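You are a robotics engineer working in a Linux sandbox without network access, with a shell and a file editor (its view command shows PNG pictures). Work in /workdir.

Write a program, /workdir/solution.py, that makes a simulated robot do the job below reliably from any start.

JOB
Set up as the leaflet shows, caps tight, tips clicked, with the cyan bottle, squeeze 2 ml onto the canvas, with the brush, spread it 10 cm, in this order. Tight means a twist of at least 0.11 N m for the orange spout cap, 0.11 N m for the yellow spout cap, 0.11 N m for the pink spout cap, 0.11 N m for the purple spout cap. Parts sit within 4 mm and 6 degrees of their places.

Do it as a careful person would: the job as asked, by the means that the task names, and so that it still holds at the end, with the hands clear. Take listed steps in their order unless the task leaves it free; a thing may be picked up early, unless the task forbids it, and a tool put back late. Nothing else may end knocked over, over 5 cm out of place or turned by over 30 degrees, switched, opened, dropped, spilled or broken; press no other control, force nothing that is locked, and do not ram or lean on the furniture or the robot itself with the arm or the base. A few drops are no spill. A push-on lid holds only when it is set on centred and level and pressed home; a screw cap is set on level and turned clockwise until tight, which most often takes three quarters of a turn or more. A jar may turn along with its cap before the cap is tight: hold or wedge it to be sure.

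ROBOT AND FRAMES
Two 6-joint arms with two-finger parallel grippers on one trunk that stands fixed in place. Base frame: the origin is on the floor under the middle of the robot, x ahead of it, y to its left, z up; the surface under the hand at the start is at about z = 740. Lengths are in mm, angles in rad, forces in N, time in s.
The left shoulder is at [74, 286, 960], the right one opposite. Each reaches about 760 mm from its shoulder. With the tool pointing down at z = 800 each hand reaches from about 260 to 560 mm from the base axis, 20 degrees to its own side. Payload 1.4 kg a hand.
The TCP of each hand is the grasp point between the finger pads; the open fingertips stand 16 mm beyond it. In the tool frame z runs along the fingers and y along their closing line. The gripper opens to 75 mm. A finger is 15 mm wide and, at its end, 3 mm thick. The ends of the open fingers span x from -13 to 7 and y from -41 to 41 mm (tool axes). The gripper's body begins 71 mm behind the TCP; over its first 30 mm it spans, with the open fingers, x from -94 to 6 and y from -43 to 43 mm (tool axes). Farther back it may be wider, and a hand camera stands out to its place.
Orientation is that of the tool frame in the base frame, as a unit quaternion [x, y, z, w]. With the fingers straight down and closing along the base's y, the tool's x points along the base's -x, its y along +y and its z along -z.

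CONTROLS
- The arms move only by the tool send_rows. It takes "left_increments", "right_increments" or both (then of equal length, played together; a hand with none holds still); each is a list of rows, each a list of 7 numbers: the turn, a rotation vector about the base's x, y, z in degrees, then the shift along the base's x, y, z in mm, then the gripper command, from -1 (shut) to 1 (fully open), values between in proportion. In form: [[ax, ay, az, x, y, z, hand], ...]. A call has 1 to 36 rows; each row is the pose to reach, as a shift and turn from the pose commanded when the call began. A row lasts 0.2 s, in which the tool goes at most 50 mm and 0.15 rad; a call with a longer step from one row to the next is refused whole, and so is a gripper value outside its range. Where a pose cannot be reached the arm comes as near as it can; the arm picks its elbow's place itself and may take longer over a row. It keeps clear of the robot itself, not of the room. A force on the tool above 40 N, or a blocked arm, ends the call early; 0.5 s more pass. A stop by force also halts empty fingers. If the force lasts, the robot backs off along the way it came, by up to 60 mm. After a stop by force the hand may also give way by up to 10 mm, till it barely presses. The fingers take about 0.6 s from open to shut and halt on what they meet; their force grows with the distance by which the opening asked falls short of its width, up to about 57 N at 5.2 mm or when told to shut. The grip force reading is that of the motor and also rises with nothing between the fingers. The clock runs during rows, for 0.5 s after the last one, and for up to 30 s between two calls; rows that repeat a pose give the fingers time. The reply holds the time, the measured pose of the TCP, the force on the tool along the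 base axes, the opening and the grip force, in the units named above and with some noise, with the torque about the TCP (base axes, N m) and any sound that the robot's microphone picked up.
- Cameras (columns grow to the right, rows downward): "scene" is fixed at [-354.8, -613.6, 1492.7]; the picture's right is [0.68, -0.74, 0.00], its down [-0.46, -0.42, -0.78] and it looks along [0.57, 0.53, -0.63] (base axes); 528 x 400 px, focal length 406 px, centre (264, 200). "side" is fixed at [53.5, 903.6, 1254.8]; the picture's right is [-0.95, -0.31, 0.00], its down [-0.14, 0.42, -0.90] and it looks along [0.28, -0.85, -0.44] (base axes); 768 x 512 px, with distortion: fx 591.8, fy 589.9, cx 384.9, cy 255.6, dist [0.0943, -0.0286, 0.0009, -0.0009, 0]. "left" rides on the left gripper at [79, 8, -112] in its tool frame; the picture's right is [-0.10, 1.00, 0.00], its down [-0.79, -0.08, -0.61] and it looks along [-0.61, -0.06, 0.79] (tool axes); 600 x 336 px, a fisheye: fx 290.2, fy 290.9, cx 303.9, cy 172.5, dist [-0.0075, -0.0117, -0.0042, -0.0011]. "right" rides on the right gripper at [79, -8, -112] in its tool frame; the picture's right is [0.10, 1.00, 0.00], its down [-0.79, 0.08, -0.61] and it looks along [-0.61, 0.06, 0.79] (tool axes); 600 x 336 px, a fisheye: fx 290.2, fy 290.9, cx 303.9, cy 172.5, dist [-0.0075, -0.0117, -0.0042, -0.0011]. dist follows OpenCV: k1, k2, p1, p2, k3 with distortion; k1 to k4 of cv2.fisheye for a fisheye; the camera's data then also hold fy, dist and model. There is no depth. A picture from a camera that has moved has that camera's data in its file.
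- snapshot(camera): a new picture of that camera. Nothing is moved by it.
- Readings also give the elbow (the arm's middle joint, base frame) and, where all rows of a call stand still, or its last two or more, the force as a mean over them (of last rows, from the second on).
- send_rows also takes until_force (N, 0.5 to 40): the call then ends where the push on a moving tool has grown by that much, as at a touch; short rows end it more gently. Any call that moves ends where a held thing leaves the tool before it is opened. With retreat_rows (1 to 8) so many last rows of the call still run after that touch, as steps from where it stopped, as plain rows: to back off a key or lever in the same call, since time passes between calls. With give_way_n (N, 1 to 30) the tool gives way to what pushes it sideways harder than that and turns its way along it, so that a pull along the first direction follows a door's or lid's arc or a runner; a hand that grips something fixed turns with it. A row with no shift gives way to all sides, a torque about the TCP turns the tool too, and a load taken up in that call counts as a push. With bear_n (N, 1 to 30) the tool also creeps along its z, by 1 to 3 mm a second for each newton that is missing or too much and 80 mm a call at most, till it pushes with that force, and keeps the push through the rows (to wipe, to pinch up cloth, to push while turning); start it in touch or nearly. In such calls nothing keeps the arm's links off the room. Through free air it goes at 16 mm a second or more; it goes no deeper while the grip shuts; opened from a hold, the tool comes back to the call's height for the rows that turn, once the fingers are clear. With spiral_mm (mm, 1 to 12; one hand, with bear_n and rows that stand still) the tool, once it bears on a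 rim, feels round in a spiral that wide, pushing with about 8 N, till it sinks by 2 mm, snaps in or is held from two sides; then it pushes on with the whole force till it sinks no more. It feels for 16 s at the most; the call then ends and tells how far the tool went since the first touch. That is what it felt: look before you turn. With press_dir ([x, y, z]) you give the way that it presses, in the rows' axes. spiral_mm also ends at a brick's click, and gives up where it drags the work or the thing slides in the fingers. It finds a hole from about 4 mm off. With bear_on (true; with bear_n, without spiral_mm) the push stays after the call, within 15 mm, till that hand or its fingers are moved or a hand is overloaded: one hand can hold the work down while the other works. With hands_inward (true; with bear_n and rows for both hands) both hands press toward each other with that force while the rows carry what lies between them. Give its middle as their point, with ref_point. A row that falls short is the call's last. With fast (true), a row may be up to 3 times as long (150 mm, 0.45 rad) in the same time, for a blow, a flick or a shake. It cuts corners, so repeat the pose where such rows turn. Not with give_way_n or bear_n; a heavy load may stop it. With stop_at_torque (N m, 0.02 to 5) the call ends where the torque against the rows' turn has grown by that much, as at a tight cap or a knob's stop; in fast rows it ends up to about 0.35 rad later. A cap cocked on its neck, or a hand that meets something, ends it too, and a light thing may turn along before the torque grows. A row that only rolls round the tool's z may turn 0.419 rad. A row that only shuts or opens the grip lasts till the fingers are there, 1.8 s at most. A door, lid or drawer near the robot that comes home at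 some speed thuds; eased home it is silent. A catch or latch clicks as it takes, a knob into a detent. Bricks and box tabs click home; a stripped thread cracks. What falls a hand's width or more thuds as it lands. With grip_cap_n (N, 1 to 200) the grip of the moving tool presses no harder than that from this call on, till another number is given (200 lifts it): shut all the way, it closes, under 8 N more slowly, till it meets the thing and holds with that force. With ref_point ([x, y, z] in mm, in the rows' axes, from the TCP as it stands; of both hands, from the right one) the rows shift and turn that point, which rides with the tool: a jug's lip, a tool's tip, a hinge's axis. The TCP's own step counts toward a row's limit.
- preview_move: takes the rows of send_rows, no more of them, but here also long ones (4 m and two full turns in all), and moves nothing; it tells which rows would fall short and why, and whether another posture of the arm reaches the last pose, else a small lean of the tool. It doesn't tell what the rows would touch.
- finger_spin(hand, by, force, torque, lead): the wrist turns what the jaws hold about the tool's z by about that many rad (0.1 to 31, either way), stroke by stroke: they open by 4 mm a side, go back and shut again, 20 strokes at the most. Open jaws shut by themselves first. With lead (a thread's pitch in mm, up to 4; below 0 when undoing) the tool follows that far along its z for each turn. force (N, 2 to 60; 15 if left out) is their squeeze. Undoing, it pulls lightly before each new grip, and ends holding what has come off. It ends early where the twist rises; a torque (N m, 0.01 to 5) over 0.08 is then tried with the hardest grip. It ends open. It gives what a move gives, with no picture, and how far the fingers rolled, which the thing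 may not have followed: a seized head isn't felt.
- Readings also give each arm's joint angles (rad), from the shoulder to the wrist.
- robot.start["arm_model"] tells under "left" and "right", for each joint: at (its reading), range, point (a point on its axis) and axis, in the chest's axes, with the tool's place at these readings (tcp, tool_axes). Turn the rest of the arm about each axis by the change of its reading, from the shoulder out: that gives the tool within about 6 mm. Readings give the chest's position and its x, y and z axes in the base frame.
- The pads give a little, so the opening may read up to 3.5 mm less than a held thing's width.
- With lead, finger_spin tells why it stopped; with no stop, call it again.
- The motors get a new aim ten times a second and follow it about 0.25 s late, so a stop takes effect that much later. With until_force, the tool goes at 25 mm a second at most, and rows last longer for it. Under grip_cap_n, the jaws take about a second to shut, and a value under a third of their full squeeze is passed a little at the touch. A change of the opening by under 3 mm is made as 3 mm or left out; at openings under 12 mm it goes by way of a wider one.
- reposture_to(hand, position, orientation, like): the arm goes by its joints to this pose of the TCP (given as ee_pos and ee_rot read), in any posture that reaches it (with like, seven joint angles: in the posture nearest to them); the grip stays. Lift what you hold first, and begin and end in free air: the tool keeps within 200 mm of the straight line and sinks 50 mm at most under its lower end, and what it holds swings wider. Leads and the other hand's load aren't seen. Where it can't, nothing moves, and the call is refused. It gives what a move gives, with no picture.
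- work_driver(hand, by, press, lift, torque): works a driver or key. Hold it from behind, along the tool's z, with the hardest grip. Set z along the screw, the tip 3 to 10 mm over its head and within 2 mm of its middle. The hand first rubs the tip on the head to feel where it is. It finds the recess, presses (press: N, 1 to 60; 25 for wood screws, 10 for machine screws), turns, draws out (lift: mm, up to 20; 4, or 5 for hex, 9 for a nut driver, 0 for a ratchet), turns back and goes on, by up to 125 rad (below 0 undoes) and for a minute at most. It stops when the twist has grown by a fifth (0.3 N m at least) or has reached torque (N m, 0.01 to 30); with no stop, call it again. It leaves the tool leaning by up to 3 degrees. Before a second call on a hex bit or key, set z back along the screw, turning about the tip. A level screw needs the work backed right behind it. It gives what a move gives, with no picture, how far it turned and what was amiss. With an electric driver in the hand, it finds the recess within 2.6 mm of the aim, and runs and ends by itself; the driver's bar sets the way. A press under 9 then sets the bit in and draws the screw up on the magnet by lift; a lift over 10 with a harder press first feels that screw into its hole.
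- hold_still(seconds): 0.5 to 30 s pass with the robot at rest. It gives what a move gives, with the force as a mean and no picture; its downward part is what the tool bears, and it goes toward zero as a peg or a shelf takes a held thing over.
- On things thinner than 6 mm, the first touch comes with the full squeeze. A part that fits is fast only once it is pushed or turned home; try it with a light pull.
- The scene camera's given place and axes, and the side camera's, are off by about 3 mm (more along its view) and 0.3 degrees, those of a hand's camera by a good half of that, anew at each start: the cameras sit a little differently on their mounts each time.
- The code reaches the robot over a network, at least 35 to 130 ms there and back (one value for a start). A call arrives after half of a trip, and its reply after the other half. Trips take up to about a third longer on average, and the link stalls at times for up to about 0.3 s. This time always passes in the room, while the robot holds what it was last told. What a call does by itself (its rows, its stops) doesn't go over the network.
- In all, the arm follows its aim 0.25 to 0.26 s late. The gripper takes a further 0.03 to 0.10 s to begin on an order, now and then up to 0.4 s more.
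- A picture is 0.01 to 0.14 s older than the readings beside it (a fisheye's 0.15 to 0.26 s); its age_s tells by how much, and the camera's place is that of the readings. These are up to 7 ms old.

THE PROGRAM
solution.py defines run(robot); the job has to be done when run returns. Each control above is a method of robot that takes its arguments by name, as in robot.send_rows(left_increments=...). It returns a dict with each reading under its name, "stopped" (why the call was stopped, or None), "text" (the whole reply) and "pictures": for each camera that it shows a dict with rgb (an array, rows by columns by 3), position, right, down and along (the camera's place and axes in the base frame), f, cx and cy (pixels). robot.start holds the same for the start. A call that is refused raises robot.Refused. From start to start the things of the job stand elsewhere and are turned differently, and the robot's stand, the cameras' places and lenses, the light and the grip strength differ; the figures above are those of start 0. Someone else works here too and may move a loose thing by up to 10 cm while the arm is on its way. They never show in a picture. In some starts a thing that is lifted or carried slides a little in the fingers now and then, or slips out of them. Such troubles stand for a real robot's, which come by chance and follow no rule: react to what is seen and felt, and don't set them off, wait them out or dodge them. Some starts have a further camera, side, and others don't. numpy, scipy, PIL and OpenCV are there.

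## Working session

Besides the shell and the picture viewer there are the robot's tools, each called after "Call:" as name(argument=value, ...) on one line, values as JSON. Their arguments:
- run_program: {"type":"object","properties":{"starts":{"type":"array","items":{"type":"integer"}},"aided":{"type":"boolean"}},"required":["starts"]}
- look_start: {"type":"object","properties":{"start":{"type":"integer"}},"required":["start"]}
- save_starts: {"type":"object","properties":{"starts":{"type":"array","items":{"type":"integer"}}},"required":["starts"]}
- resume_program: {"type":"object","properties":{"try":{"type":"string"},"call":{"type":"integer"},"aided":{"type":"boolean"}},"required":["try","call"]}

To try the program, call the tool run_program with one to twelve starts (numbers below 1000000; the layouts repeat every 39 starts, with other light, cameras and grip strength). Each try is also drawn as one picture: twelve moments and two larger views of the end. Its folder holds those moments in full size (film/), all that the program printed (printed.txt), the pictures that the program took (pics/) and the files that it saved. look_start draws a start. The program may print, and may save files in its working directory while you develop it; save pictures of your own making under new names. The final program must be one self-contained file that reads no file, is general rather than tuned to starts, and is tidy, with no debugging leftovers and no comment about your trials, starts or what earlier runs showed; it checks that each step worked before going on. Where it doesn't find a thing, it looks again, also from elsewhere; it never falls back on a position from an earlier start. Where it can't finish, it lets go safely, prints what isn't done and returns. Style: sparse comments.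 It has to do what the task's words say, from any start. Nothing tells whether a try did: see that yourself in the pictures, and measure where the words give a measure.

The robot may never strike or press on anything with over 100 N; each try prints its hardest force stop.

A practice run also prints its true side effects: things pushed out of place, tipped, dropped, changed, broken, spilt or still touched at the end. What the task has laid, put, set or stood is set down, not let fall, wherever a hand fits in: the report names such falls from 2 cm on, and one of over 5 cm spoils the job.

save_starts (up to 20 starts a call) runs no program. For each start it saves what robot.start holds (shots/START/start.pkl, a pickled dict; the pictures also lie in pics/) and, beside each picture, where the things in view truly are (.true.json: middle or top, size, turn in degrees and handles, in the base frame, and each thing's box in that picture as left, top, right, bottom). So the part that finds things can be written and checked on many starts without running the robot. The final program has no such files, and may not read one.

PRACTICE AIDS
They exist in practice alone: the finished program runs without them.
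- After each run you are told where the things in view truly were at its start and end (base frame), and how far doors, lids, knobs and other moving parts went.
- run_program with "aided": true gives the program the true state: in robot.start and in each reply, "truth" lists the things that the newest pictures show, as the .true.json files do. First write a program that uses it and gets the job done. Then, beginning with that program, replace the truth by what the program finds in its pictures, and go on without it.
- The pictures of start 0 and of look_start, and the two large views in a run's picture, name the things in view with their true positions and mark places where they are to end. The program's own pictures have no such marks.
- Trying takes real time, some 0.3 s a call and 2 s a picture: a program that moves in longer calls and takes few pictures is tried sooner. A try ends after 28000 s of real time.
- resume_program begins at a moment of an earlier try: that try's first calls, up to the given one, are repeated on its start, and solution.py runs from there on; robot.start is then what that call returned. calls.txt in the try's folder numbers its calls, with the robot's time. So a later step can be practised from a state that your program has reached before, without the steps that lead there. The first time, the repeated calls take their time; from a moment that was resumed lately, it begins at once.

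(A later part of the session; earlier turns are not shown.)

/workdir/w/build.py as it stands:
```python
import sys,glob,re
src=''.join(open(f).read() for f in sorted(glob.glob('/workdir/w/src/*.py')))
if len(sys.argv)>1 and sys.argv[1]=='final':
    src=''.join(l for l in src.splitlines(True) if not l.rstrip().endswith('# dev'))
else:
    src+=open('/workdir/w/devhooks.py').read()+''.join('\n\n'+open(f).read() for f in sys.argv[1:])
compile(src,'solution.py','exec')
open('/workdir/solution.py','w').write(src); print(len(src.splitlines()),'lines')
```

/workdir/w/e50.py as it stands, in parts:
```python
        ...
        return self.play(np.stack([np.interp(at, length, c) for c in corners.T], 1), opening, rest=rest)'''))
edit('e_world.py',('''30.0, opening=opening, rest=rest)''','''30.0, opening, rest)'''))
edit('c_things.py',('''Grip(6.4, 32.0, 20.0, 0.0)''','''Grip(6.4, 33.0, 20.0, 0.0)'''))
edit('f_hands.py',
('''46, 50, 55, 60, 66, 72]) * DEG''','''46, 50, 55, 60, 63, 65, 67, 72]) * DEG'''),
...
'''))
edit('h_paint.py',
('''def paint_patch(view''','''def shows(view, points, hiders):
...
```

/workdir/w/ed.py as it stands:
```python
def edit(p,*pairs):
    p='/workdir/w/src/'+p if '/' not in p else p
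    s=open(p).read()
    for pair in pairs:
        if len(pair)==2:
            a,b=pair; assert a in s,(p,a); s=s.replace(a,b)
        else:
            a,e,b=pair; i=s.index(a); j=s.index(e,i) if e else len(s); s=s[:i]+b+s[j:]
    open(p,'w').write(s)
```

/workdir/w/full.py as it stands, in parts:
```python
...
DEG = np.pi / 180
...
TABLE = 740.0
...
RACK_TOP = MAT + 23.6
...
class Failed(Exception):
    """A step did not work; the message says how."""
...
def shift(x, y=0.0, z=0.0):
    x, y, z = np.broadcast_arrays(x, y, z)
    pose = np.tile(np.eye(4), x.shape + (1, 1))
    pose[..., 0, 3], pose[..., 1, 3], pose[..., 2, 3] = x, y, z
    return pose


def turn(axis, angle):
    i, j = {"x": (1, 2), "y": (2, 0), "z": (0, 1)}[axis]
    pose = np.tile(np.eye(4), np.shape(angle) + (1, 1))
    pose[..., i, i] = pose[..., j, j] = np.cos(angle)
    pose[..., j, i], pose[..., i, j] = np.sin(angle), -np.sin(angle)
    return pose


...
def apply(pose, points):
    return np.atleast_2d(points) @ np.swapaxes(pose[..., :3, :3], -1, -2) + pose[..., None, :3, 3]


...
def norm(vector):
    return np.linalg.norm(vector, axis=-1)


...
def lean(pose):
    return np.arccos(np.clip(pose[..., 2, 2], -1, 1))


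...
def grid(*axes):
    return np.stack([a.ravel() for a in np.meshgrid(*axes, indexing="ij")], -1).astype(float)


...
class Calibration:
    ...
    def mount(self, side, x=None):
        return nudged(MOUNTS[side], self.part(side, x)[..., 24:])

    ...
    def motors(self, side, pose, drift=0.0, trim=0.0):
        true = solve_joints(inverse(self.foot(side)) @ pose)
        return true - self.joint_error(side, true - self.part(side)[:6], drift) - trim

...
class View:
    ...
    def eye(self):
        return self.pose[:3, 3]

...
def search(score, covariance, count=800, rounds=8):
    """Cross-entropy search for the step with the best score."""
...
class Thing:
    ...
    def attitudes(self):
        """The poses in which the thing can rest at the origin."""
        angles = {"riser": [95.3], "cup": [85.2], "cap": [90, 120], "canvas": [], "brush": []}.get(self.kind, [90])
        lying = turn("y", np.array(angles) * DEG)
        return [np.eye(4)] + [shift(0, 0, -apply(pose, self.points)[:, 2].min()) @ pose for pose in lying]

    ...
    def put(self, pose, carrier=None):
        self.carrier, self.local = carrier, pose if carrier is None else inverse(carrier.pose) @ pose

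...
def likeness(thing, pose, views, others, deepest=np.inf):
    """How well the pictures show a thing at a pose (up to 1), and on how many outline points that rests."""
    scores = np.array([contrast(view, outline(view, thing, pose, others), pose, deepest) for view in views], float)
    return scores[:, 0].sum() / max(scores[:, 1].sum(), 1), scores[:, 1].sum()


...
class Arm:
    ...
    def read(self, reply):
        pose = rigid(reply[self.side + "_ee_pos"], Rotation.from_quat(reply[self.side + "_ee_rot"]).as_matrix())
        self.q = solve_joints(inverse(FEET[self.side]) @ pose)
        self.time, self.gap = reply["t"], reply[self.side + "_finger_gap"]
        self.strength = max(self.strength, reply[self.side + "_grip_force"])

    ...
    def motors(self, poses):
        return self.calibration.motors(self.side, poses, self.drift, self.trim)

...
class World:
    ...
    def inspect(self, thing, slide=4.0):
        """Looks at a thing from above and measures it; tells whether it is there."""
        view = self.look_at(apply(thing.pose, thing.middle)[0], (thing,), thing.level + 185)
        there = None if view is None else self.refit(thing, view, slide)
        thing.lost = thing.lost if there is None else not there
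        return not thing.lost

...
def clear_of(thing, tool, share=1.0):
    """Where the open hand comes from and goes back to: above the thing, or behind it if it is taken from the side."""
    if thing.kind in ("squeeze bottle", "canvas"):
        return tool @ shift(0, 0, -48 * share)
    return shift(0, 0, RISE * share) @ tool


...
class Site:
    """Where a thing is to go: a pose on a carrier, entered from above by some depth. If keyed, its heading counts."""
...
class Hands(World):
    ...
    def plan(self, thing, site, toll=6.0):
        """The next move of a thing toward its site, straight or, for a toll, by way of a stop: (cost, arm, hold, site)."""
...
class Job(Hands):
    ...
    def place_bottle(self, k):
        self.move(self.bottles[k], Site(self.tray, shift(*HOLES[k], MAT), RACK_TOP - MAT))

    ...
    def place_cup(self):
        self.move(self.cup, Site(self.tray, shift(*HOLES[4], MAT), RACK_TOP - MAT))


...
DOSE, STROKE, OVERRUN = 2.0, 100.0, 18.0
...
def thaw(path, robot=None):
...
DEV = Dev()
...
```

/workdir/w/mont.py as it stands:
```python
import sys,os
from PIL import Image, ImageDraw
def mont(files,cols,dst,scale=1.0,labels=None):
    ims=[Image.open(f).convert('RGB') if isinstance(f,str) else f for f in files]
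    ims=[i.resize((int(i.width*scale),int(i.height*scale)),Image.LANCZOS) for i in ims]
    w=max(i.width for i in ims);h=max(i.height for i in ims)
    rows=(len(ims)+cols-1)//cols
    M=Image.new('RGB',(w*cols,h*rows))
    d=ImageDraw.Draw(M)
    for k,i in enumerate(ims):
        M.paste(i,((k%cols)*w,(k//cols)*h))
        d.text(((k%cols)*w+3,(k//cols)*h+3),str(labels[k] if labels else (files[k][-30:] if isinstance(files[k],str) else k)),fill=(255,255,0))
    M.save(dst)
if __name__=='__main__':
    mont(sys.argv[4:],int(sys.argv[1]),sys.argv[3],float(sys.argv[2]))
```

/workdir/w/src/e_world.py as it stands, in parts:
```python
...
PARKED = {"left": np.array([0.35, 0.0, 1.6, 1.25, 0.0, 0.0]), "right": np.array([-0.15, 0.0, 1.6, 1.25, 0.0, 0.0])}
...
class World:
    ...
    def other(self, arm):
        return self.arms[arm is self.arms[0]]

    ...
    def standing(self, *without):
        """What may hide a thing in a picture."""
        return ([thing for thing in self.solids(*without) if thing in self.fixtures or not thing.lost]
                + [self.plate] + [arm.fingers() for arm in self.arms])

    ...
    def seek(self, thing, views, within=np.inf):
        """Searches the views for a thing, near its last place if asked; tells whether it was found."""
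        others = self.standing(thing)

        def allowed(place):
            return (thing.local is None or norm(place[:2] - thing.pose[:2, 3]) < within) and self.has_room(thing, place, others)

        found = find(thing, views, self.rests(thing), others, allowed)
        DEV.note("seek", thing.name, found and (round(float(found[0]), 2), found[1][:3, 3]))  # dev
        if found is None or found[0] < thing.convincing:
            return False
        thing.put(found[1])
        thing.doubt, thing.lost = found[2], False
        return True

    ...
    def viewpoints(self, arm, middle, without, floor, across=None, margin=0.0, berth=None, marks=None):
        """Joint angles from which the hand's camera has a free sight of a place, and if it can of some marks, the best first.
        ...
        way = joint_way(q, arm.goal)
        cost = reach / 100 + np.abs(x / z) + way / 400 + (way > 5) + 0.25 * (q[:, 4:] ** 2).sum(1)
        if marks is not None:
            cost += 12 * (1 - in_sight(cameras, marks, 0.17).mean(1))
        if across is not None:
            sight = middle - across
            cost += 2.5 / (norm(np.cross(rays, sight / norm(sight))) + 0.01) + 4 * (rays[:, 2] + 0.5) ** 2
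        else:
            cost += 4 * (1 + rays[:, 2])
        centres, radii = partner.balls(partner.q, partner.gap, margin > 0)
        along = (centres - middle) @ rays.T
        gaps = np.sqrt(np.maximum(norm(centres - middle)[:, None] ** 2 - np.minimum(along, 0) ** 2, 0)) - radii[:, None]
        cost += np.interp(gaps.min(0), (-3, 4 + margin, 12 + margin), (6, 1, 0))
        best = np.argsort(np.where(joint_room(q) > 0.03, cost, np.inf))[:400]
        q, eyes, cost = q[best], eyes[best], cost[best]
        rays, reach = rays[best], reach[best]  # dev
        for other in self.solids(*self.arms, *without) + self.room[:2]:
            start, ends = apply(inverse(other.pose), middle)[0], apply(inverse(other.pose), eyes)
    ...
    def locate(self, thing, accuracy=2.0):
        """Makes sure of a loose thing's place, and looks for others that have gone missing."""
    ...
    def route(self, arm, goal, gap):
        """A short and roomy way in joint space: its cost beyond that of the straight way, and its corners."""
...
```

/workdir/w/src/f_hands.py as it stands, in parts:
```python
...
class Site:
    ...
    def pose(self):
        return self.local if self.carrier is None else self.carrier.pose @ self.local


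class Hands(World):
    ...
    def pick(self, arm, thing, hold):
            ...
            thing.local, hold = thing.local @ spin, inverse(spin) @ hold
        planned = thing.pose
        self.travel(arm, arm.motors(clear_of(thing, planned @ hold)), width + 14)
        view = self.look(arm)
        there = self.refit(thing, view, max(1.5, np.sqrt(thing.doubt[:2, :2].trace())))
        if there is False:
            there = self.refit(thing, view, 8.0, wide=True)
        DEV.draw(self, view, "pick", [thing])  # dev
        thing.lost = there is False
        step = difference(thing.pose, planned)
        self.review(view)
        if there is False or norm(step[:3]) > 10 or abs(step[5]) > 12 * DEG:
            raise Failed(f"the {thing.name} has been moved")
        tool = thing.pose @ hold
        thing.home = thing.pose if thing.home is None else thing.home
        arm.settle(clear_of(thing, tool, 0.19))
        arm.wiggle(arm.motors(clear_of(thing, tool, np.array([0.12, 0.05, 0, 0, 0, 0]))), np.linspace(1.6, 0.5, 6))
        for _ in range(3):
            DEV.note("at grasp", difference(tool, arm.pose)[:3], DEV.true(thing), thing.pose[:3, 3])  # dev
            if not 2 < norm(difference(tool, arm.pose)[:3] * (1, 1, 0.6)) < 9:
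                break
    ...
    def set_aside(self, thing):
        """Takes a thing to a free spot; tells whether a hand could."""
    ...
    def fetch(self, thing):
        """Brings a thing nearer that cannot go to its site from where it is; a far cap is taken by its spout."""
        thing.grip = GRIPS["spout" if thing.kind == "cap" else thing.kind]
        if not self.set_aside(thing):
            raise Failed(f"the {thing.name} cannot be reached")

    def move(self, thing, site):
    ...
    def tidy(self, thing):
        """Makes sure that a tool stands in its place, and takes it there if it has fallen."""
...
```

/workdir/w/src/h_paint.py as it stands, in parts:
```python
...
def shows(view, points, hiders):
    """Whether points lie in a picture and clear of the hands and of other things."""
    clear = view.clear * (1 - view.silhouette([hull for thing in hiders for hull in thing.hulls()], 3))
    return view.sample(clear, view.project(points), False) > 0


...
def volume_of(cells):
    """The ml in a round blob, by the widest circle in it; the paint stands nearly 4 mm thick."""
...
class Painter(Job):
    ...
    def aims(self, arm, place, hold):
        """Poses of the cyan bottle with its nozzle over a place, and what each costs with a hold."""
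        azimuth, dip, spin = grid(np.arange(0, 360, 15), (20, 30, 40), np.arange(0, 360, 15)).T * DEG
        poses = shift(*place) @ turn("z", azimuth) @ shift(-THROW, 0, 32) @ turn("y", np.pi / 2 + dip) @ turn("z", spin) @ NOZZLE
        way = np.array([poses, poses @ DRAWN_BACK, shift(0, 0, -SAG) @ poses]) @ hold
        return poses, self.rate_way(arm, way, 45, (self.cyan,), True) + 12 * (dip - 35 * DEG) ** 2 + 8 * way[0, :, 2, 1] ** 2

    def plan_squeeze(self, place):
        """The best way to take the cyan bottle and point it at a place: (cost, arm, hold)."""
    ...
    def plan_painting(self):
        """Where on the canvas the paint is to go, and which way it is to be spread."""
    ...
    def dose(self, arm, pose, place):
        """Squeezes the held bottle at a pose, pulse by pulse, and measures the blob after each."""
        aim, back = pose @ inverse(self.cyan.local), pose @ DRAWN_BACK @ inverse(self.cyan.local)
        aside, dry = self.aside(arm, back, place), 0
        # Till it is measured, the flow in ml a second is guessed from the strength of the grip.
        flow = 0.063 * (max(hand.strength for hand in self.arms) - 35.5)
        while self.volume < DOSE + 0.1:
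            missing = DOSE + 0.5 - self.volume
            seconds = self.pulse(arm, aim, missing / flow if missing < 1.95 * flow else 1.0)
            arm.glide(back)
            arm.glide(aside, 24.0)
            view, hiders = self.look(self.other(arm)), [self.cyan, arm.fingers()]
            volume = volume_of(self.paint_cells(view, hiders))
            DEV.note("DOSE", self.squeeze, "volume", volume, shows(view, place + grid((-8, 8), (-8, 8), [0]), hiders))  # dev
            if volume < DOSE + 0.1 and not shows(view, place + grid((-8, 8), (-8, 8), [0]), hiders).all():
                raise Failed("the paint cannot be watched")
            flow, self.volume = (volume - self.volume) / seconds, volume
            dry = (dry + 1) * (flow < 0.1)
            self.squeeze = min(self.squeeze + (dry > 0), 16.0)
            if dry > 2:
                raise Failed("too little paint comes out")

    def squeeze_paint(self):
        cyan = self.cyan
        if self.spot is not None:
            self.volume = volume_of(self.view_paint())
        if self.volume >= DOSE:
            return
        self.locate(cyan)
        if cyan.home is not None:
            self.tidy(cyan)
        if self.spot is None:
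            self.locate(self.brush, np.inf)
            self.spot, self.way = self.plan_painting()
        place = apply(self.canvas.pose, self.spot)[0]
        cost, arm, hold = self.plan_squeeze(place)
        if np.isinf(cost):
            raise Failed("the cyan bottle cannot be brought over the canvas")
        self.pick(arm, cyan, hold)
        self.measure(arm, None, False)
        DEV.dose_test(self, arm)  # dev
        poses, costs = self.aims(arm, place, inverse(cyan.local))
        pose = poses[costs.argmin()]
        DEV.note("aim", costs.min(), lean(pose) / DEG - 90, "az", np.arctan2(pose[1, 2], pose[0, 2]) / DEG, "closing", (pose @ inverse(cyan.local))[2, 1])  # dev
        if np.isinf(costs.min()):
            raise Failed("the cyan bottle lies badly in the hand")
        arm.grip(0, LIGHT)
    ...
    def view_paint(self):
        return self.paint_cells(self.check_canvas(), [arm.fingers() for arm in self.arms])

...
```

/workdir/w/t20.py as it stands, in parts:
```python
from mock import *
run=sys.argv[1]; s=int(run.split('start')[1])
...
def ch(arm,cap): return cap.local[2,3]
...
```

```bash
cd /workdir/w; cp -r src src_old14; cat > /tmp/sl.py <<'E'
import glob,re
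rows=[]
for f in sorted(glob.glob('/workdir/runs/03[5-9]_*/log.txt')+glob.glob('/workdir/runs/04*/log.txt')):
    L=open(f).read().split('\n'); s=None; d=[]; arm=False
    for l in L:
        if ' aim ' in l: arm=True; d=[]
        if arm and 'viewpoints' in l:
            m=re.findall(r'\[([^\]]*)\]',l); s=float(m[-1].split()[2]); arm=False
        if ' DOSE ' in l: d.append(float(l.split('volume')[1].split()[0]))
        if 'BLOB from above' in l and s is not None and d:
            rows.append((s,f.split('/')[-2],d,float(l.split('above')[1].split()[0]))); break
for r in sorted(rows): print(r[0],r[1],r[2],r[3],'%.2f'%(r[3]/max(r[2][-1],.01)))
E
python /tmp/sl.py; sed -n 80,140p dev.py; cat t112.py | head -40
```

```text
-0.92 037_start70 [1.09, 2.26] 2.58 1.14
-0.88 036_start60 [0.0, 0.0, 0.0, 0.0, 0.0] 10.88 1088.00
-0.84 036_start54 [0.0, 0.0, 0.0, 0.0, 0.0] 11.35 1135.00
-0.76 037_start75 [0.79, 1.98, 2.67] 2.89 1.08
-0.63 040_start94 [2.43] 2.32 0.95
-0.6 040_start111 [1.03, 1.96, 3.16] 3.26 1.03
-0.56 035_start41 [1.14, 1.14, 2.56] 2.8 1.09
-0.55 044_start156 [2.71] 2.52 0.93
-0.54 036_start57 [1.45, 3.13] 3.42 1.09
-0.54 044_start160 [1.15, 1.91, 3.14] 3.22 1.03
-0.53 044_start170 [2.6] 2.54 0.98
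-0.53 044_start174 [3.09] 3.02 0.98
-0.48 036_start59 [1.36, 3.28] 3.61 1.10
-0.48 037_start76 [1.49, 3.47] 3.93 1.13
-0.47 037_start71 [0.8, 1.91, 3.55] 4.31 1.21
-0.46 037_start68 [1.16, 2.84] 2.83 1.00
-0.44 035_start40 [1.03, 2.33] 2.53 1.09
-0.44 035_start42 [0.86, 2.24] 2.43 1.08
-0.44 040_start81 [2.27] 2.26 1.00
-0.43 036_start56 [1.12, 2.37] 2.36 1.00
-0.43 036_start61 [1.07, 1.75, 3.17] 3.42 1.08
-0.41 035_start39 [0.98, 2.25] 2.54 1.13
-0.41 040_start78 [1.96, 3.14] 3.02 0.96
-0.41 040_start85 [1.3, 2.58] 2.64 1.02
-0.4 037_start77 [1.48, 3.28] 3.91 1.19
-0.38 035_start52 [1.38, 1.38, 2.48] 2.38 0.96
-0.37 040_start103 [2.99] 3.1 1.04
-0.35 036_start65 [1.14, 2.53] 2.64 1.04
-0.34 035_start53 [1.02, 1.02, 2.21] 2.3 1.04
-0.34 037_start73 [1.36, 2.73] 3.02 1.11
-0.34 037_start74 [0.75, 1.52, 2.92] 3.32 1.14
-0.34 040_start99 [1.3, 2.36] 2.35 1.00
-0.34 044_start183 [1.08, 2.88] 2.93 1.02
-0.32 037_start66 [0.98, 1.78, 3.22] 3.65 1.13
-0.31 036_start55 [1.01, 2.11] 2.47 1.17
-0.31 044_start162 [1.11, 2.28] 2.2 0.96
-0.3 035_start49 [1.38, 2.68] 3.08 1.15
-0.3 040_start88 [2.6] 2.65 1.02
-0.3 040_start95 [2.18] 2.22 1.02
-0.3 044_start166 [2.51] 2.58 1.03
-0.29 040_start93 [1.22, 2.34] 2.07 0.88
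-0.29 044_start181 [2.4] 2.54 1.06
-0.28 037_start69 [0.8, 2.08] 2.47 1.19
-0.26 035_start44 [1.22, 1.22, 2.59] 3.02 1.17
-0.25 035_start50 [0.9, 2.08] 2.34 1.12
-0.25 036_start63 [0.93, 2.67] 2.64 0.99
-0.25 044_start164 [1.0, 2.31] 2.42 1.05
-0.22 037_start67 [1.92, 3.09] 3.64 1.18
-0.22 040_start97 [2.54] 2.54 1.00
-0.21 044_start158 [3.09] 3.18 1.03
-0.2 036_start62 [0.7, 1.55, 2.29] 2.65 1.16
-0.19 035_start45 [0.85, 2.12] 2.62 1.24
-0.17 040_start113 [0.89, 2.58] 2.77 1.07
0.0 044_start168 [0.0, 0.47, 0.59, 0.63, 1.4, 2.43] 9.3 3.83
            try: out.append(pickle.load(f))
            except EOFError: break
    return out
class Replay:
    class Refused(Exception): pass
    def __init__(self,run,skip=0):
        self.R=replies(run); self.start=self.R[0][2]; self.i=1+skip
    def __getattr__(self,name):
        if name.startswith('__'): raise AttributeError(name)
        def call(**kw):
            n,k,r=self.R[self.i]; self.i+=1; assert n==name,(n,name,self.i)
            r=dict(r); r['pictures']={c:dict(p,rgb=cv2.imdecode(p['rgb'],1)) for c,p in r['pictures'].items()}
            return r
        return call
import full, os
def replay_survey(run):
    os.makedirs('/tmp/rp',exist_ok=True); os.chdir('/tmp/rp'); keep=[]
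    w=World(Replay(run)); DEV.surveyed=lambda w,v: keep.extend(v); w.survey(); os.chdir('/workdir/w'); return w,keep
def views_of(run,state,skip=lambda i:False):
    """all hand views of a run, placed with the calibration of a saved state"""
    w=thaw(f'/workdir/runs/{state}'); out=[]; gap={}
    for t in w.things: t.local=None
    for i,(n,k,r) in enumerate(replies(run)):
        for s in FEET: gap[s]=r.get(s+'_finger_gap',gap.get(s))
        if n=='snapshot' and k['camera'] in FEET and not skip(i):
            s=k['camera']; p=r['pictures'][s]; p=dict(p,rgb=cv2.imdecode(p['rgb'],1))
            q=solve_joints(inverse(FEET[s])@View.stated_pose(p)@inverse(MOUNTS[s])); pose,doubt=w.calibration.expect(s,q,0*q)
            v=View(p,pose,doubt+spread(.7,.1)); v.clear&=1-v.silhouette(finger_hulls(gap[s]),3,w.calibration.mount(s)); v.white=w.white[s]; v.side=s; v.call=i; v.gap=gap[s]; v.q=q
            f=fit_camera(v,w.tray.pose); v.share=0 if f is None else f[3]
            if v.share>0.5: v.pose=f[0]
            v.cache={}; out.append(v)
    return w,out
from mock import *
w,m=mock_world('/workdir/runs/043_start144/state_canvas.pkl',27)
for r,k in zip(w.risers,range(4)): r.site=Site(w.tray,shift(*FRAMES[k],MAT),5.0); r.home=r.pose
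w.canvas.home=w.canvas.pose
w.canvas.local=shift(3,25,0)@w.canvas.local
w.insist(w.place_canvas); print('dragged ->',w.canvas.local[:3,3],m.t,m.n)
w.canvas.put(w.tray.pose@shift(81.6,335.1,790))
calls=[0]
def fake(t,*a):
    if t is w.risers[3] and t.carrier is w.tray and not calls[0]: calls[0]=1; return (0.0,50)
    return (0.9,50)
full.likeness=fake
_look=full.World.look
def look(self,arm):
    v=_look(self,arm); v.placed=True; return v
full.World.look=look
def hunt(self,t,looks=30): t.put(w.tray.pose@shift(-130,215,TABLE)); t.lost=False; return True
full.World.hunt=hunt
w.insist(w.place_canvas); print('fallen ->',w.canvas.local[:3,3],w.risers[3].local[:3,3],m.t,m.n)
```

```bash
cd /workdir/w; cat > /tmp/e1.py <<'E'
import sys; sys.path.insert(0,'/workdir/w')
from ed import edit
edit('e_world.py',
("            cost += 4 * (1 + rays[:, 2])\n","            cost += np.interp(rays[:, 2], (-1, -0.27, -0.15), (0, 2.9, 15))\n"),
("        if found is None or found[0] < thing.convincing:\n","        if found is None or found[0] < max(thing.convincing, 0.38 * np.isfinite(within)):\n"))
edit('f_hands.py',
("""        thing.lost = there is False
        step =""","""        thing.lost = there is False
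        if thing.lost and likeness(thing, planned, [view], self.standing(thing))[1] < 30:
            # Something hides it from here.
            arm.shunned += [arm.goal] * 2
        step ="""),
("""        if not self.set_aside(thing):
            raise Failed(f"the {thing.name} cannot be reached")""","""        if not self.set_aside(thing):
            thing.lost = True
            raise Failed(f"the {thing.name} cannot be reached")"""))
edit('h_paint.py',
("""            if volume < DOSE + 0.1 and not shows(view, place + grid((-8, 8), (-8, 8), [0]), hiders).all():
                raise""","""            steep = view.eye[2] - place[2] > 0.16 * norm(view.eye - place)
            if not steep or volume < DOSE + 0.1 and not shows(view, place + grid((-8, 8), (-8, 8), [0]), hiders).all():
                raise"""),
("            if dry > 2:\n","            if dry > 1:\n"),
("""        if self.spot is not None:
            self.volume = volume_of(self.view_paint())
        if self.volume >= DOSE:
            return
        self.locate(cyan)
        if cyan.home is not None:
            self.tidy(cyan)
        if self.spot is None:
            self.locate(self.brush, np.inf)
            self.spot, self.way = self.plan_painting()
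""","""        self.locate(cyan)
        if cyan.home is not None:
            self.tidy(cyan)
        if self.spot is None:
            self.locate(self.brush, np.inf)
            self.spot, self.way = self.plan_painting()
        else:
            self.volume = volume_of(self.view_paint())
        if self.volume >= DOSE:
            return
"""))
E
python /tmp/e1.py; cat > t113.py <<'E'
from dev import *
import glob,sys
def note(*a):
    if 'viewpoints' in str(a[0]): out.append('roomy %3d cost %s ray %s'%(a[4],np.round(a[5][:1],1),np.round(a[6],2) if len(a[6]) else ''))
DEV.note=note
F=sorted(glob.glob('/workdir/runs/044_*/state_checking_the_canvas.pkl')+glob.glob('/workdir/runs/040_*/state_checking_the_canvas.pkl')+glob.glob('/workdir/runs/035_*/state_checking_the_canvas.pkl'))[::-1]
for f in F[int(sys.argv[1])::2]:
    out=[]; w=thaw(f)
    for a in w.arms: a.shunned=[]; a.q=a.goal=PARKED[a.side].copy()
    try:
        w.spot,w.way=w.plan_painting(); place=apply(w.canvas.pose,w.spot)[0]
        cost,arm,hold=w.plan_squeeze(place); poses,costs=w.aims(arm,place,hold); pose=poses[costs.argmin()]
        arm.q=arm.goal=arm.motors(pose@hold); arm.gap=43; w.cyan.put(pose,arm); arm.held=w.cyan
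        q=w.viewpoints(w.other(arm),place,(w.canvas,),TABLE+130,None,22.0,58.0)
        ok=[w.route(w.other(arm),c,10)[1] is not None for c in q[:60:20][:1]]
        print(f.split('/')[-2],arm.side,out,ok,flush=True)
    except Exception as e: print(f.split('/')[-2],repr(e),flush=True)
E
(timeout 200 python t113.py 0 > /tmp/o0 2>&1 &) ; sleep 2; timeout 200 python t113.py 1 > /tmp/o1 2>&1; sleep 3; cat /tmp/o0 /tmp/o1
```

```text
044_start183 right ['roomy  63 cost [10.7] ray [-0.53 -0.66 -0.53]'] [True]
044_start174 right ['roomy  59 cost [10.7] ray [-0.16 -0.83 -0.53]'] [True]
044_start170 right ['roomy 187 cost [8.1] ray [ 0.22 -0.87 -0.45]'] [True]
044_start166 right ['roomy  57 cost [11.2] ray [-0.42 -0.8  -0.43]'] [True]
044_start162 right ['roomy 152 cost [9.7] ray [ 0.33 -0.89 -0.31]'] [True]
044_start158 left ['roomy 153 cost [11.7] ray [ 0.85  0.46 -0.27]'] [True]
040_start99 right ['roomy 137 cost [10.2] ray [ 0.19 -0.94 -0.28]'] [True]
040_start95 right ['roomy 201 cost [9.] ray [ 0.39 -0.83 -0.41]'] [True]
040_start93 right ['roomy  78 cost [10.3] ray [-0.28 -0.84 -0.46]'] [True]
040_start85 right ['roomy 203 cost [8.6] ray [-0.06 -0.91 -0.41]'] [True]
040_start78 right ['roomy 106 cost [10.5] ray [ 0.24 -0.91 -0.33]'] [True]
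040_start111 left ['roomy 119 cost [8.8] ray [-0.53  0.6  -0.6 ]'] [True]
035_start53 right ['roomy 191 cost [8.5] ray [-0.04 -0.94 -0.34]'] [True]
035_start50 right ['roomy  41 cost [10.7] ray [-0.33 -0.87 -0.37]'] [True]
035_start45 right ['roomy 160 cost [9.8] ray [ 0.15 -0.95 -0.29]'] [True]
035_start42 right ['roomy 224 cost [7.6] ray [ 0.2  -0.76 -0.62]'] [True]
035_start40 right ['roomy 216 cost [7.9] ray [ 0.15 -0.79 -0.6 ]'] [True]
044_start181 right ['roomy 180 cost [8.2] ray [ 0.57 -0.62 -0.54]'] [True]
044_start172 right ['roomy 115 cost [10.2] ray [ 0.38 -0.87 -0.31]'] [True]
044_start168 right ['roomy 149 cost [10.7] ray [ 0.46 -0.84 -0.28]'] [True]
044_start164 right ['roomy 211 cost [8.8] ray [ 0.29 -0.84 -0.46]'] [True]
044_start160 right ['roomy 192 cost [8.1] ray [-0.03 -0.84 -0.54]'] [True]
044_start156 right ['roomy 101 cost [10.5] ray [ 0.4  -0.85 -0.35]'] [True]
040_start97 right ['roomy  43 cost [11.2] ray [-0.53 -0.75 -0.39]'] [True]
040_start94 right ['roomy  57 cost [10.8] ray [-0.37 -0.71 -0.6 ]'] [True]
040_start88 right ['roomy  58 cost [11.2] ray [-0.42 -0.8  -0.43]'] [True]
040_start81 right ['roomy 217 cost [7.6] ray [ 0.36 -0.73 -0.58]'] [True]
040_start113 right ['roomy 160 cost [10.3] ray [-0.16 -0.94 -0.3 ]'] [True]
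040_start103 right ['roomy 178 cost [8.3] ray [ 0.57 -0.63 -0.53]'] [True]
035_start52 right ['roomy  55 cost [11.3] ray [-0.61 -0.7  -0.38]'] [True]
035_start49 right ['roomy  57 cost [11.3] ray [-0.41 -0.8  -0.43]'] [True]
035_start44 right ['roomy  33 cost [11.3] ray [-0.04 -0.93 -0.36]'] [True]
035_start41 left ['roomy 148 cost [11.7] ray [ 0.85  0.45 -0.28]'] [True]
035_start39 right ['roomy 102 cost [10.5] ray [ 0.4  -0.85 -0.35]'] [True]
```

```bash
cd /workdir/w; cat > t114.py <<'E'
from dev import *
DEV.note=lambda *a: None
w=thaw('/workdir/runs/044_start172/state_canvas.pkl')
import inspect
print(inspect.getsource(w.place_bottle))
t=w.bottles[0]; site=Site(w.tray,shift(129.8,136,RACK_TOP-21.3),21.3)
class Stop(Exception): pass
def move(thing,s):
    global site; site=s; raise Stop
w.move=move
try: w.place_bottle(0)
except Stop: pass
for a in w.arms: a.shunned=[]
for k in range(4):
    cost,arm,hold,end=w.plan(t,site,6)
    tool=clear_of(t,t.pose@hold); eye=(tool@w.calibration.mount(arm.side))[:3,3]
    print(k,round(cost,2),arm.side,end is site,180-lean(hold)/DEG,'az',np.arctan2(tool[1,2],tool[0,2])/DEG,eye,[ (o.name,o.pose[:2,3].round()) for o in w.bottles if o is not t][2])
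    arm.shunned+=[arm.motors(tool)]*2
w=thaw('/workdir/runs/044_start156/state_purple_tip.pkl')
w.move=move
try: w.place_cup()
except Stop: pass
for a in w.arms: a.shunned=[]
t=w.cup; t.home=t.pose
for az in range(0,360,45):
    t.put(shift(405,-411,TABLE)@turn('z',az*DEG)@t.attitudes()[1]@shift(0,0,-28))
    cost,arm,hold,end=w.plan(t,site,6); print(az,round(cost,2),arm and arm.side,end is site)
E
python t114.py
```

```text
    def place_bottle(self, k):
        self.move(self.bottles[k], Site(self.tray, shift(*HOLES[k], MAT), RACK_TOP - MAT))

0 3.91 left True 67.00000000000001 az -60.000421375451154 [ 337.05 -194.55  852.1 ] ('purple bottle', array([ 358., -246.]))
1 7.02 left True 67.00000000000001 az -79.99915905418993 [ 385.35 -180.38  852.1 ] ('purple bottle', array([ 358., -246.]))
2 7.31 left True 67.00000000000001 az -40.00162585347436 [ 296.51 -224.37  852.1 ] ('purple bottle', array([ 358., -246.]))
3 8.14 right True 72.0 az 39.99740301714039 [ 296.   -423.81  839.11] ('purple bottle', array([ 358., -246.]))
0 2.77 right True
45 2.13 right True
90 3.07 right True
135 2.76 right True
180 2.34 right True
225 2.54 right True
270 2.15 right True
315 2.49 right True
```

```bash
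cd /workdir/w; cat src/g_job.py
```

```text
# ---------------------------------------------------------------- setting up

CAP_START, CAP_SEAT, PITCH = 103.3, 97.3, 3.0
CANVAS_LEVEL = MAT + 60.5


def canvas_holds():
    """Level tool poses in the canvas's frame that pinch its edge."""
    edges = [(side * 60, y, 90 + side * 90) for y in np.arange(-112, 113, 16) for side in (1, -1)]
    edges += [(x, side * 122, -90 * side) for x in np.arange(-48, 49, 8) for side in (1, -1)]
    x, y, azimuth, roll = np.array([(x, y, azimuth + swing, roll) for x, y, azimuth in edges
                                    for swing in range(-55, 56, 5) for roll in (90, -90)]).T
    return hand_pose(np.c_[x, y, np.full(len(x), 8.6)], azimuth * DEG, np.pi / 2) @ turn("z", roll * DEG)


def dipped(tool, angle, pivot=None):
    """Points a level tool downward by an angle, about the middle of its pads or another pivot."""
    pivot = apply(tool, (0, 0, 8))[..., 0, :] if pivot is None else pivot
    return swung(tool, pivot, np.cross((0, 0, 1), tool[..., :3, 2]) * np.asarray(angle)[..., None])


class Job(Hands):
    """Sets up the kit."""
    canvas_dip = 0.0

    def place_riser(self, k):
        site = Site(self.tray, shift(*FRAMES[k], MAT), 5.0)

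        def cost(riser):
            return -1 if riser.site else np.inf if riser.lost else self.leg(riser, Site(None, riser.pose), site)[0]

        self.risers[k:] = sorted(self.risers[k:], key=cost)
        self.move(self.risers[k], site)

    def least_dip(self, arm, pose, holds):
        """For each hold on the canvas, how far the hand must point downward to reach it, and at what further cost."""
        dips, costs = np.full((2, len(holds)), np.inf)
        for dip in np.array([0, 3, 5, 7, 10, 13, 16, 20, 24, 28]) * DEG:
            left = np.isinf(dips)
            tools = dipped(pose @ holds[left], dip)
            cost = self.rate_way(arm, np.array([tools, clear_of(self.canvas, tools), shift(0, 0, 35) @ tools]), 36, (self.canvas,))
            dips[left], costs[left] = np.where(cost < 9, dip, np.inf), cost
        return dips, costs

    def place_canvas(self, tolerance=2.2):
        canvas, arm, allowance = self.canvas, self.arms[0], np.zeros(2)
        canvas.site = Site(self.tray, shift(0, 0, CANVAS_LEVEL))
        if canvas.carrier is not self.tray:
            self.locate(canvas, 0.0)
        if abs(canvas.pose[2, 3] - CANVAS_LEVEL) < 3:
            self.check_canvas()
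        for attempt in range(5):
            laid = canvas.carrier is self.tray
            if laid and self.canvas_miss() < min(tolerance + 0.3 * attempt, 3.6):
                return
            if canvas.home is not None and (not laid or self.canvas_miss() > 12):
                self.check_risers()
            self.take_canvas(arm)
            self.lay_canvas(arm, allowance)
            if laid and self.canvas_miss() < 8:
                allowance = allowance - 0.7 * canvas.local[:2, 3]
        if self.canvas_miss() > 3.6:
            raise Failed("the canvas does not lie in its place")

    def canvas_miss(self):
        return max(norm(self.canvas.local[:2, 3]), abs(heading(self.canvas.local)) / (1.4 * DEG))

    def check_risers(self):
        """Puts back a riser that a dragged or fallen canvas has tipped out. In its shade they show but faintly."""
        for riser in self.risers:
            foot = riser.site.pose[:3, 3] + (0, 0, 20)
            view = self.look_at(foot, (riser,), TABLE + 130, across=foot + (0, 0, 100))
            if view is not None and view.placed and riser.carrier is self.tray:
                score, count = likeness(riser, riser.pose, [view], self.standing(riser))
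                DEV.note("RISER CHECK", riser.local[:2, 3], view.arm.side, score, count)  # dev
                if count >= 30 and score < 0.12:
                    riser.put(riser.pose)
                    riser.lost = True
            if riser.carrier is not self.tray:
                self.move(riser, riser.site)

    def take_canvas(self, arm):
        canvas, holds = self.canvas, canvas_holds()
        body = np.vstack([HAND_BALLS, np.r_[MOUNTS[arm.side][:3, 3], 18]])
        holds = holds[(canvas.distance(apply(holds, body[:, :3]), np.eye(4)) - body[:, 3]).min(1) > 10]
        end_dips, end_costs = self.least_dip(arm, self.tray.pose @ shift(0, 0, CANVAS_LEVEL), holds)
        holds, end_dips, end_costs = (rows[np.isfinite(end_dips)] for rows in (holds, end_dips, end_costs))
        dips, costs = self.least_dip(arm, canvas.pose, holds)
        toward_rack = holds[:, 0, 0] > 0
        costs += end_costs + (dips / (6 * DEG)) ** 2 + end_dips / DEG + 15 * toward_rack
        if not np.isfinite(costs).any():
            raise Failed("the canvas cannot be reached")
        hold, dip, self.canvas_dip = (rows[costs.argmin()] for rows in (holds, dips, end_dips))
        DEV.note("canvas hold", hold[:2, 3], np.arctan2(hold[1, 2], hold[0, 2]) / DEG, hold[2, 1], dip / DEG, self.canvas_dip / DEG, costs.min())  # dev

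        canvas.home = planned = canvas.pose
        tool = dipped(planned @ hold, dip)
        self.travel(arm, arm.motors(clear_of(canvas, tool)), 44)
        DEV.draw(self, self.look(arm), "canvas pick", [canvas])  # dev
        arm.settle(clear_of(canvas, tool, 0.6))
        arm.wiggle(arm.motors(tool @ shift(0, 0, np.linspace(-24, 0, 8))), np.linspace(1.3, 0.6, 8))
        DEV.note("at grasp", difference(tool, arm.pose) * D6)  # dev
        arm.grip(0, canvas.grip.squeeze)
        DEV.note("gripped", difference(tool, arm.pose) * D6)  # dev
        if abs(arm.gap - canvas.grip.width + 1) > 4:
            arm.grip(44)
            arm.glide(clear_of(canvas, arm.target), 8.0)
            raise Failed("the fingers missed the canvas")
        arm.take(canvas, hold)
        sunk = planned[2, 3] - apply(arm.target @ canvas.local, canvas.points)[:, 2].min()
        arm.glide(shift(0, 0, sunk + 25) @ arm.target, force=(0, 0, canvas.grip.weight))

    def slid(self, arm, views):
        """Unlike the small things, the canvas can also swing far between the pads."""
        if arm.held is not self.canvas:
            return super().slid(arm, views)
        canvas, others = self.canvas, self.standing()
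        near = fit_thing(canvas, canvas.pose, self.in_hand(arm, 3.0, 3.0), views, others)[0]
        far = track(canvas, self.in_hand(arm, 5.0, 7.0), views, others)[0]
        return far if likeness(canvas, far, views, others)[0] > likeness(canvas, near, views, others)[0] + 0.12 else None

    def lay_canvas(self, arm, allowance):
        """Sets the far edge of the canvas on the risers and lets the near one down."""
        canvas, dip = self.canvas, self.canvas_dip
        # A canvas that is let down from a slant slides a little away from the edge by which it was held.
        aim = allowance + 30 * dip ** 2 * np.trunc(arm.hold[:2, 3] / (59, 121))

        def level():
            return self.tray.pose @ shift(*aim, CANVAS_LEVEL) @ inverse(canvas.local)

        corners = apply(self.tray.pose, grid((-58, 58), (-121, 121), [CANVAS_LEVEL]))
        pivot = corners[(corners @ level()[:3, 2]).argmax()]

        def slanted(height):
            return shift(0, 0, height) @ dipped(level(), dip, pivot)

        self.travel(arm, arm.motors(slanted(30)))
        self.watch(arm, apply(canvas.pose, canvas.middle)[0], (), False)
        self.measure(arm, self.tray, True, 3.0, 3.0)
        for _ in range(3):
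            arm.settle(slanted(8))
            self.measure(arm, self.tray, True, 1.5, 1.0)
            DEV.note("canvas miss", difference(arm.pose, slanted(8)) * D6)  # dev
            if norm(difference(arm.pose, slanted(8))[:2]) < 1.5:
                break
        arm.wiggle(arm.motors(slanted(np.linspace(7, -2, 7))), np.linspace(1.2, 0.6, 7))
        DEV.note("touched", difference(arm.pose, slanted(0)) * D6)  # dev
        DEV.draw(self, self.look(self.other(arm)), "touched", [canvas])  # dev
        share = np.linspace(0, 1, 11)[1:]
        tools = dipped(dipped(level(), dip * (1 - share), pivot), dip * share)
        arm.forget(self.tray.pose @ shift(0, 0, CANVAS_LEVEL), self.tray)
        canvas.level = CANVAS_LEVEL
        arm.play(arm.motors(tools), np.interp(share, (0, 0.3, 0.6, 1), (13, 21, 27, 36)), np.zeros(3), rest=1)
        DEV.draw(self, self.look(self.other(arm)), "lowered", [canvas])  # dev
        arm.glide(clear_of(canvas, arm.target), 8.0)
        self.check_canvas(self.look(self.other(arm)))

    def check_canvas(self, view=None):
        """Measures where the canvas lies on the risers; gives the view."""
        canvas = self.canvas
        if view is None or not self.refit(canvas, view, 15.0, wide=True):
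            marks = apply(canvas.pose, grid((-45, -15, 15, 45), np.arange(-110, 111, 44), [17.6]))
            view = self.look_at(marks.mean(0), (canvas,), CANVAS_LEVEL + 160, marks=marks)
            if view is None or not self.refit(canvas, view, 15.0, wide=True):
                canvas.put(canvas.pose)
                canvas.lost = True
                raise Failed("the canvas is not on the risers")
        canvas.put(canvas.pose, self.tray)
        self.gauge({canvas: spread((3, 3, 0.5), (0.3, 0.3, 2))}, [view])
        canvas.local = shift(*canvas.local[:2, 3], CANVAS_LEVEL) @ turn("z", heading(canvas.local))
        DEV.note("PLACED canvas", difference(canvas.local, shift(0, 0, CANVAS_LEVEL)) * D6, DEV.true(canvas), self.tray.pose[:2, 3])  # dev
        return view

    def put_away(self, arm):
        if arm.held is self.canvas:
            self.lay_canvas(arm, np.zeros(2))
        else:
            super().put_away(arm)

    def place_bottle(self, k):
        self.move(self.bottles[k], Site(self.tray, shift(*HOLES[k], MAT), RACK_TOP - MAT))

    def sweep(self, cap):
        """The best arm and hold for turning a cap, and the angles between which the hand can swing about it."""
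        holds, best = holds_of(cap), (-np.inf,)
        seat = Site(cap.carrier, shift(0, 0, CAP_SEAT), -12)
        for arm in self.arms:
            # A hand that presses sinks at the back, so its camera needs room above the canvas.
            cameras = (seat.pose @ spins_of(cap) @ holds[:, None] @ MOUNTS[arm.side])[..., :3, 3]
            usable = (self.rate(arm, cap, seat, holds) < 9) & (self.canvas.distance(cameras) > 32)
            entered = np.isfinite(self.rate(arm, cap, Site(seat.carrier, seat.local), holds))
            for hold, tilt, free, entries in zip(holds, TILTS, usable, entered):
                for first in np.flatnonzero(free & ~np.roll(free, 1)):
                    span = 10 * (np.roll(free, -first).argmin() - 1)
                    merit = np.log(min(span, 170) + 1) - 1.5 * tilt ** 2
                    if merit > best[0] and entries[(first + span // 20) % 36]:
                        best = merit, arm, hold, 10 * first * DEG, (10 * first + span) * DEG
        if len(best) < 2 or best[3] == best[4]:
            raise Failed(f"the {cap.name} cannot be turned")
        DEV.note("sweep", best[1].side, 180 - lean(best[2]) / DEG, best[3] / DEG, best[4] / DEG)  # dev
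        return best[1:]

    def cap_height(self, arm, cap):
        self.gauge({**self.stack(cap.carrier), cap: spread((0.3, 0.3, 2.5), (0.5, 0.5, 0.01))}, [self.look(arm)])
        cap.local = shift(0, 0, cap.local[2, 3])
        DEV.note("cap height", cap.local[2, 3])  # dev
        return cap.local[2, 3]

    def stroke(self, arm, tool, start, end, press, hard):
        """Grips the cap, turns it while pressing the bottle down so that it stays, lets go and swings back."""
        count = int(np.ceil(abs(end - start) / 0.12))
        if hard:
            angles, loads = np.linspace(start, end, 9), np.interp(np.arange(9), (0, 2, 6), (0, 0.5, 1))
        else:
            angles, loads = np.r_[start, start, np.linspace(start, end, count + 1)], np.r_[0, 0.6, np.ones(count + 1)]
        back = end + (start - end) * ramp(abs(end - start), 0.13)
        easing = np.array([0.7, 0.35, 0] if hard else [0.4, 0])
        openings = np.r_[np.zeros(len(angles) + len(easing) + 1), np.full(len(back) + 1, 45)]
        angles, loads = np.r_[angles, np.full(len(easing) + 2, end), back], press * np.r_[loads, easing, np.zeros(len(back) + 2)]
        for _ in range(3):
            if arm.play(arm.motors(tool(angles, -loads / 6)), openings, np.outer(loads, (0, 0, -1)), grip_cap_n=200):
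                return
            arm.grip(45)
            arm.glide(tool(end, 12))
            arm.glide(tool(start, 12), 24.0)
            arm.settle(tool(start, 1))

    def screw(self, k):
        cap = self.caps[k]
        if cap.carrier is not self.bottles[k] or cap.lost:
            self.set_cap(k)
        arm, hold, low, high = self.sweep(cap)
        base, middle, half = cap.carrier.pose, (low + high) / 2, min((high - low) / 2, 22 * DEG)

        def tool(angle, height=0.0):
            return shift(*cap.pose[:3, 3]) @ shift(0, 0, height) @ turn("z", heading(base) + angle) @ hold

        self.park(self.other(arm))
        self.travel(arm, arm.motors(tool(middle, 24)), 45)
        self.look(arm)
        shares = ramp(max(high - middle, 0.4), 0.13)
        arm.play(arm.motors(tool(middle + shares * (high - middle), 24 - 23 * shares)))
        arm.settle(tool(high, 1))
        way = max(self.cap_height(arm, cap), CAP_START) - CAP_SEAT + 0.4
        for _ in range(3):
            angle = way / PITCH * 2 * np.pi
            count = int(np.ceil(angle / (high - low)))
            for _ in range(count):
                self.stroke(arm, tool, high, high - angle / count, 8, False)
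                cap.local = shift(0, 0, max(cap.local[2, 3] - way / count, CAP_SEAT))
            self.calibration.loosen_tray(1.0, 0.2)
            way = self.cap_height(arm, cap) - CAP_SEAT + 0.7
            if way < 1.3:
                break
        cap.local = shift(0, 0, CAP_SEAT)
        DEV.truth(self, cap)  # dev
        arm.play(arm.motors(tool(np.linspace(high, middle + half, 2 + int((high - middle - half) / 0.12)))))
        give = norm(difference(*links(arm.goal + np.array([arm.windup(arm.goal, np.array([0, 0, -1.0])), np.zeros(6)]))[-1])[:3])
        DEV.note("give", give)  # dev
        for _ in range(3):
            self.stroke(arm, tool, middle + half, middle - half, min(22, 195 / give), True)
            DEV.truth(self, cap)  # dev
        above = self.cap_height(arm, cap) - CAP_SEAT
        arm.glide(tool(middle, RISE))
        if above > 1.3:
            raise Failed(f"the {cap.name} does not go down its thread")
        cap.local = shift(0, 0, CAP_SEAT)

    def set_cap(self, k):
        self.move(self.caps[k], Site(self.bottles[k], shift(0, 0, CAP_START), 110 - CAP_START))

    def fit_tip(self, k):
        self.move(self.tips[k], Site(self.caps[k], shift(0, 0, 29.5), 10.5))

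    def place_cup(self):
        self.move(self.cup, Site(self.tray, shift(*HOLES[4], MAT), RACK_TOP - MAT))
```

```bash
cd /workdir/w; cat > /tmp/pk.py <<'E'
import glob,re,collections
C=collections.defaultdict(list)
for f in sorted(glob.glob('/workdir/runs/03[5-9]_*/log.txt')+glob.glob('/workdir/runs/04*/log.txt')):
    L=[l for l in open(f).read().split('\n') if ' sent ' not in l and 'tray ' not in l[:30]]
    for i,l in enumerate(L):
        m=re.search(r'\] plan (.*) (\d+\.\d+) (left|right) ',l)
        if m:
            n=m.group(1)
            for k,l2 in enumerate(L[i+1:i+8]):
                if ' plan ' in l2 or 'set aside' in l2: break
                m2=re.search(r'refit '+n+r' (-?[\d.]+) ([\d.]+)',l2)
                if m2:
                    C[n.split()[-1]].append((float(m2.group(2)),float(m2.group(1)),f.split('/')[-2])); break
for k,v in C.items():
    v.sort(); print(k,len(v),v[:9])
E
python /tmp/pk.py
```

```text
riser 324 [(31.0, 0.96, '037_start69'), (36.0, 0.93, '040_start88'), (40.0, 0.9, '035_start49'), (40.0, 0.92, '044_start166'), (41.0, 0.94, '040_start95'), (45.0, 0.94, '036_start56'), (46.0, 0.98, '040_start78'), (48.0, 0.95, '035_start39'), (49.0, 0.96, '036_start62')]
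bottle 292 [(10.0, 0.0, '044_start172'), (11.0, 0.0, '036_start55'), (12.0, 0.14, '040_start94'), (13.0, 0.0, '044_start172'), (14.0, 0.0, '044_start172'), (17.0, 0.02, '044_start172'), (19.0, 0.0, '044_start172'), (34.0, 0.99, '037_start76'), (41.0, 0.81, '037_start69')]
cap 292 [(67.0, 1.0, '035_start45'), (67.0, 1.0, '037_start66'), (67.0, 1.0, '044_start162'), (67.0, 1.0, '044_start183'), (69.0, 0.85, '036_start56'), (76.0, 0.99, '037_start68'), (76.0, 1.0, '040_start81'), (77.0, 1.0, '044_start170'), (79.0, 1.0, '035_start42')]
tip 279 [(0.0, 0.0, '036_start61'), (0.0, 0.0, '037_start66'), (0.0, 0.0, '044_start156'), (0.0, 0.0, '044_start183'), (20.0, 1.0, '044_start183'), (26.0, 0.95, '037_start67'), (31.0, 1.0, '037_start66'), (41.0, 0.49, '036_start56'), (47.0, 0.83, '044_start168')]
cup 59 [(0.0, 0.0, '035_start41'), (0.0, 0.0, '036_start59'), (0.0, 0.0, '037_start70'), (0.0, 0.0, '037_start77'), (0.0, 0.0, '040_start95'), (0.0, 0.0, '044_start158'), (0.0, 0.0, '044_start164'), (80.0, -0.03, '037_start75'), (80.0, 0.32, '035_start53')]
```

```bash
cd /workdir/w; cat mockall.sh; timeout 500 ./mockall.sh 037_start72 2>&1 | tail -8; python build.py final; python unused.py; awk 'length>132' ../solution.py | wc -l; grep -c "DEV" ../solution.py; wc -l ../solution.py; cp ../solution.py final_v2.py; diff final_v1.py final_v2.py | head -150
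```

```text
#!/bin/bash
for r in "$@"; do echo "== $r: $(nice -n 19 python t20.py $r 2>&1 | grep -v ' sim \|^  \|Traceback' | tail -2 | cut -c1-150 | tr '\n' ' ')"; done
== 037_start72: full.Failed: the paint is not spread far enough 
2416 lines
longest 132 False 0
0
0
2416 ../solution.py
1210c1210
<         if found is None or found[0] < thing.convincing:
---
>         if found is None or found[0] < max(thing.convincing, 0.38 * np.isfinite(within)):
1291c1291
<             cost += 4 * (1 + rays[:, 2])
---
>             cost += np.interp(rays[:, 2], (-1, -0.27, -0.15), (0, 2.9, 15))
1674a1675,1677
>         if thing.lost and likeness(thing, planned, [view], self.standing(thing))[1] < 30:
>             # Something hides it from here.
>             arm.shunned += [arm.goal] * 2
1832a1836
>             thing.lost = True
1963c1967
<     def place_canvas(self, tolerance=2.6):
---
>     def place_canvas(self, tolerance=2.2):
1971c1975,1976
<             if canvas.carrier is self.tray and self.canvas_miss() < min(tolerance + 0.2 * attempt, 3.6):
---
>             laid = canvas.carrier is self.tray
>             if laid and self.canvas_miss() < min(tolerance + 0.3 * attempt, 3.6):
1972a1978,1979
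>             if canvas.home is not None and (not laid or self.canvas_miss() > 12):
>                 self.check_risers()
1975c1982,1983
<             allowance = np.clip(allowance - 0.7 * canvas.local[:2, 3], -8, 8)
---
>             if laid and self.canvas_miss() < 8:
>                 allowance = allowance - 0.7 * canvas.local[:2, 3]
1980c1988,2001
<         return max(norm(self.canvas.local[:2, 3]), abs(heading(self.canvas.local)) / DEG)
---
>         return max(norm(self.canvas.local[:2, 3]), abs(heading(self.canvas.local)) / (1.4 * DEG))
> 
>     def check_risers(self):
>         """Puts back a riser that a dragged or fallen canvas has tipped out. In its shade they show but faintly."""
>         for riser in self.risers:
>             foot = riser.site.pose[:3, 3] + (0, 0, 20)
>             view = self.look_at(foot, (riser,), TABLE + 130, across=foot + (0, 0, 100))
>             if view is not None and view.placed and riser.carrier is self.tray:
>                 score, count = likeness(riser, riser.pose, [view], self.standing(riser))
>                 if count >= 30 and score < 0.12:
>                     riser.put(riser.pose)
>                     riser.lost = True
>             if riser.carrier is not self.tray:
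>                 self.move(riser, riser.site)
1989c2010,2011
<         costs += end_costs + (dips / (6 * DEG)) ** 2 + end_dips / DEG
---
>         toward_rack = holds[:, 0, 0] > 0
>         costs += end_costs + (dips / (6 * DEG)) ** 2 + end_dips / DEG + 15 * toward_rack
2019a2042,2043
>         # A canvas that is let down from a slant slides a little away from the edge by which it was held.
>         aim = allowance + 30 * dip ** 2 * np.trunc(arm.hold[:2, 3] / (59, 121))
2022,2024c2046
<             """A canvas that is let down from a slant slides a little away from the hand."""
<             tool = self.tray.pose @ shift(*allowance, CANVAS_LEVEL) @ inverse(canvas.local)
<             return shift(*tool[:2, 2] * -9 * dip) @ tool
---
>             return self.tray.pose @ shift(*aim, CANVAS_LEVEL) @ inverse(canvas.local)
2294c2316,2317
<             if volume < DOSE + 0.1 and not shows(view, place + grid((-8, 8), (-8, 8), [0]), hiders).all():
---
>             steep = view.eye[2] - place[2] > 0.16 * norm(view.eye - place)
>             if not steep or volume < DOSE + 0.1 and not shows(view, place + grid((-8, 8), (-8, 8), [0]), hiders).all():
2299c2322
<             if dry > 2:
---
>             if dry > 1:
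2304,2307d2326
<         if self.spot is not None:
<             self.volume = volume_of(self.view_paint())
<         if self.volume >= DOSE:
<             return
2313a2333,2336
>         else:
>             self.volume = volume_of(self.view_paint())
>         if self.volume >= DOSE:
>             return
```

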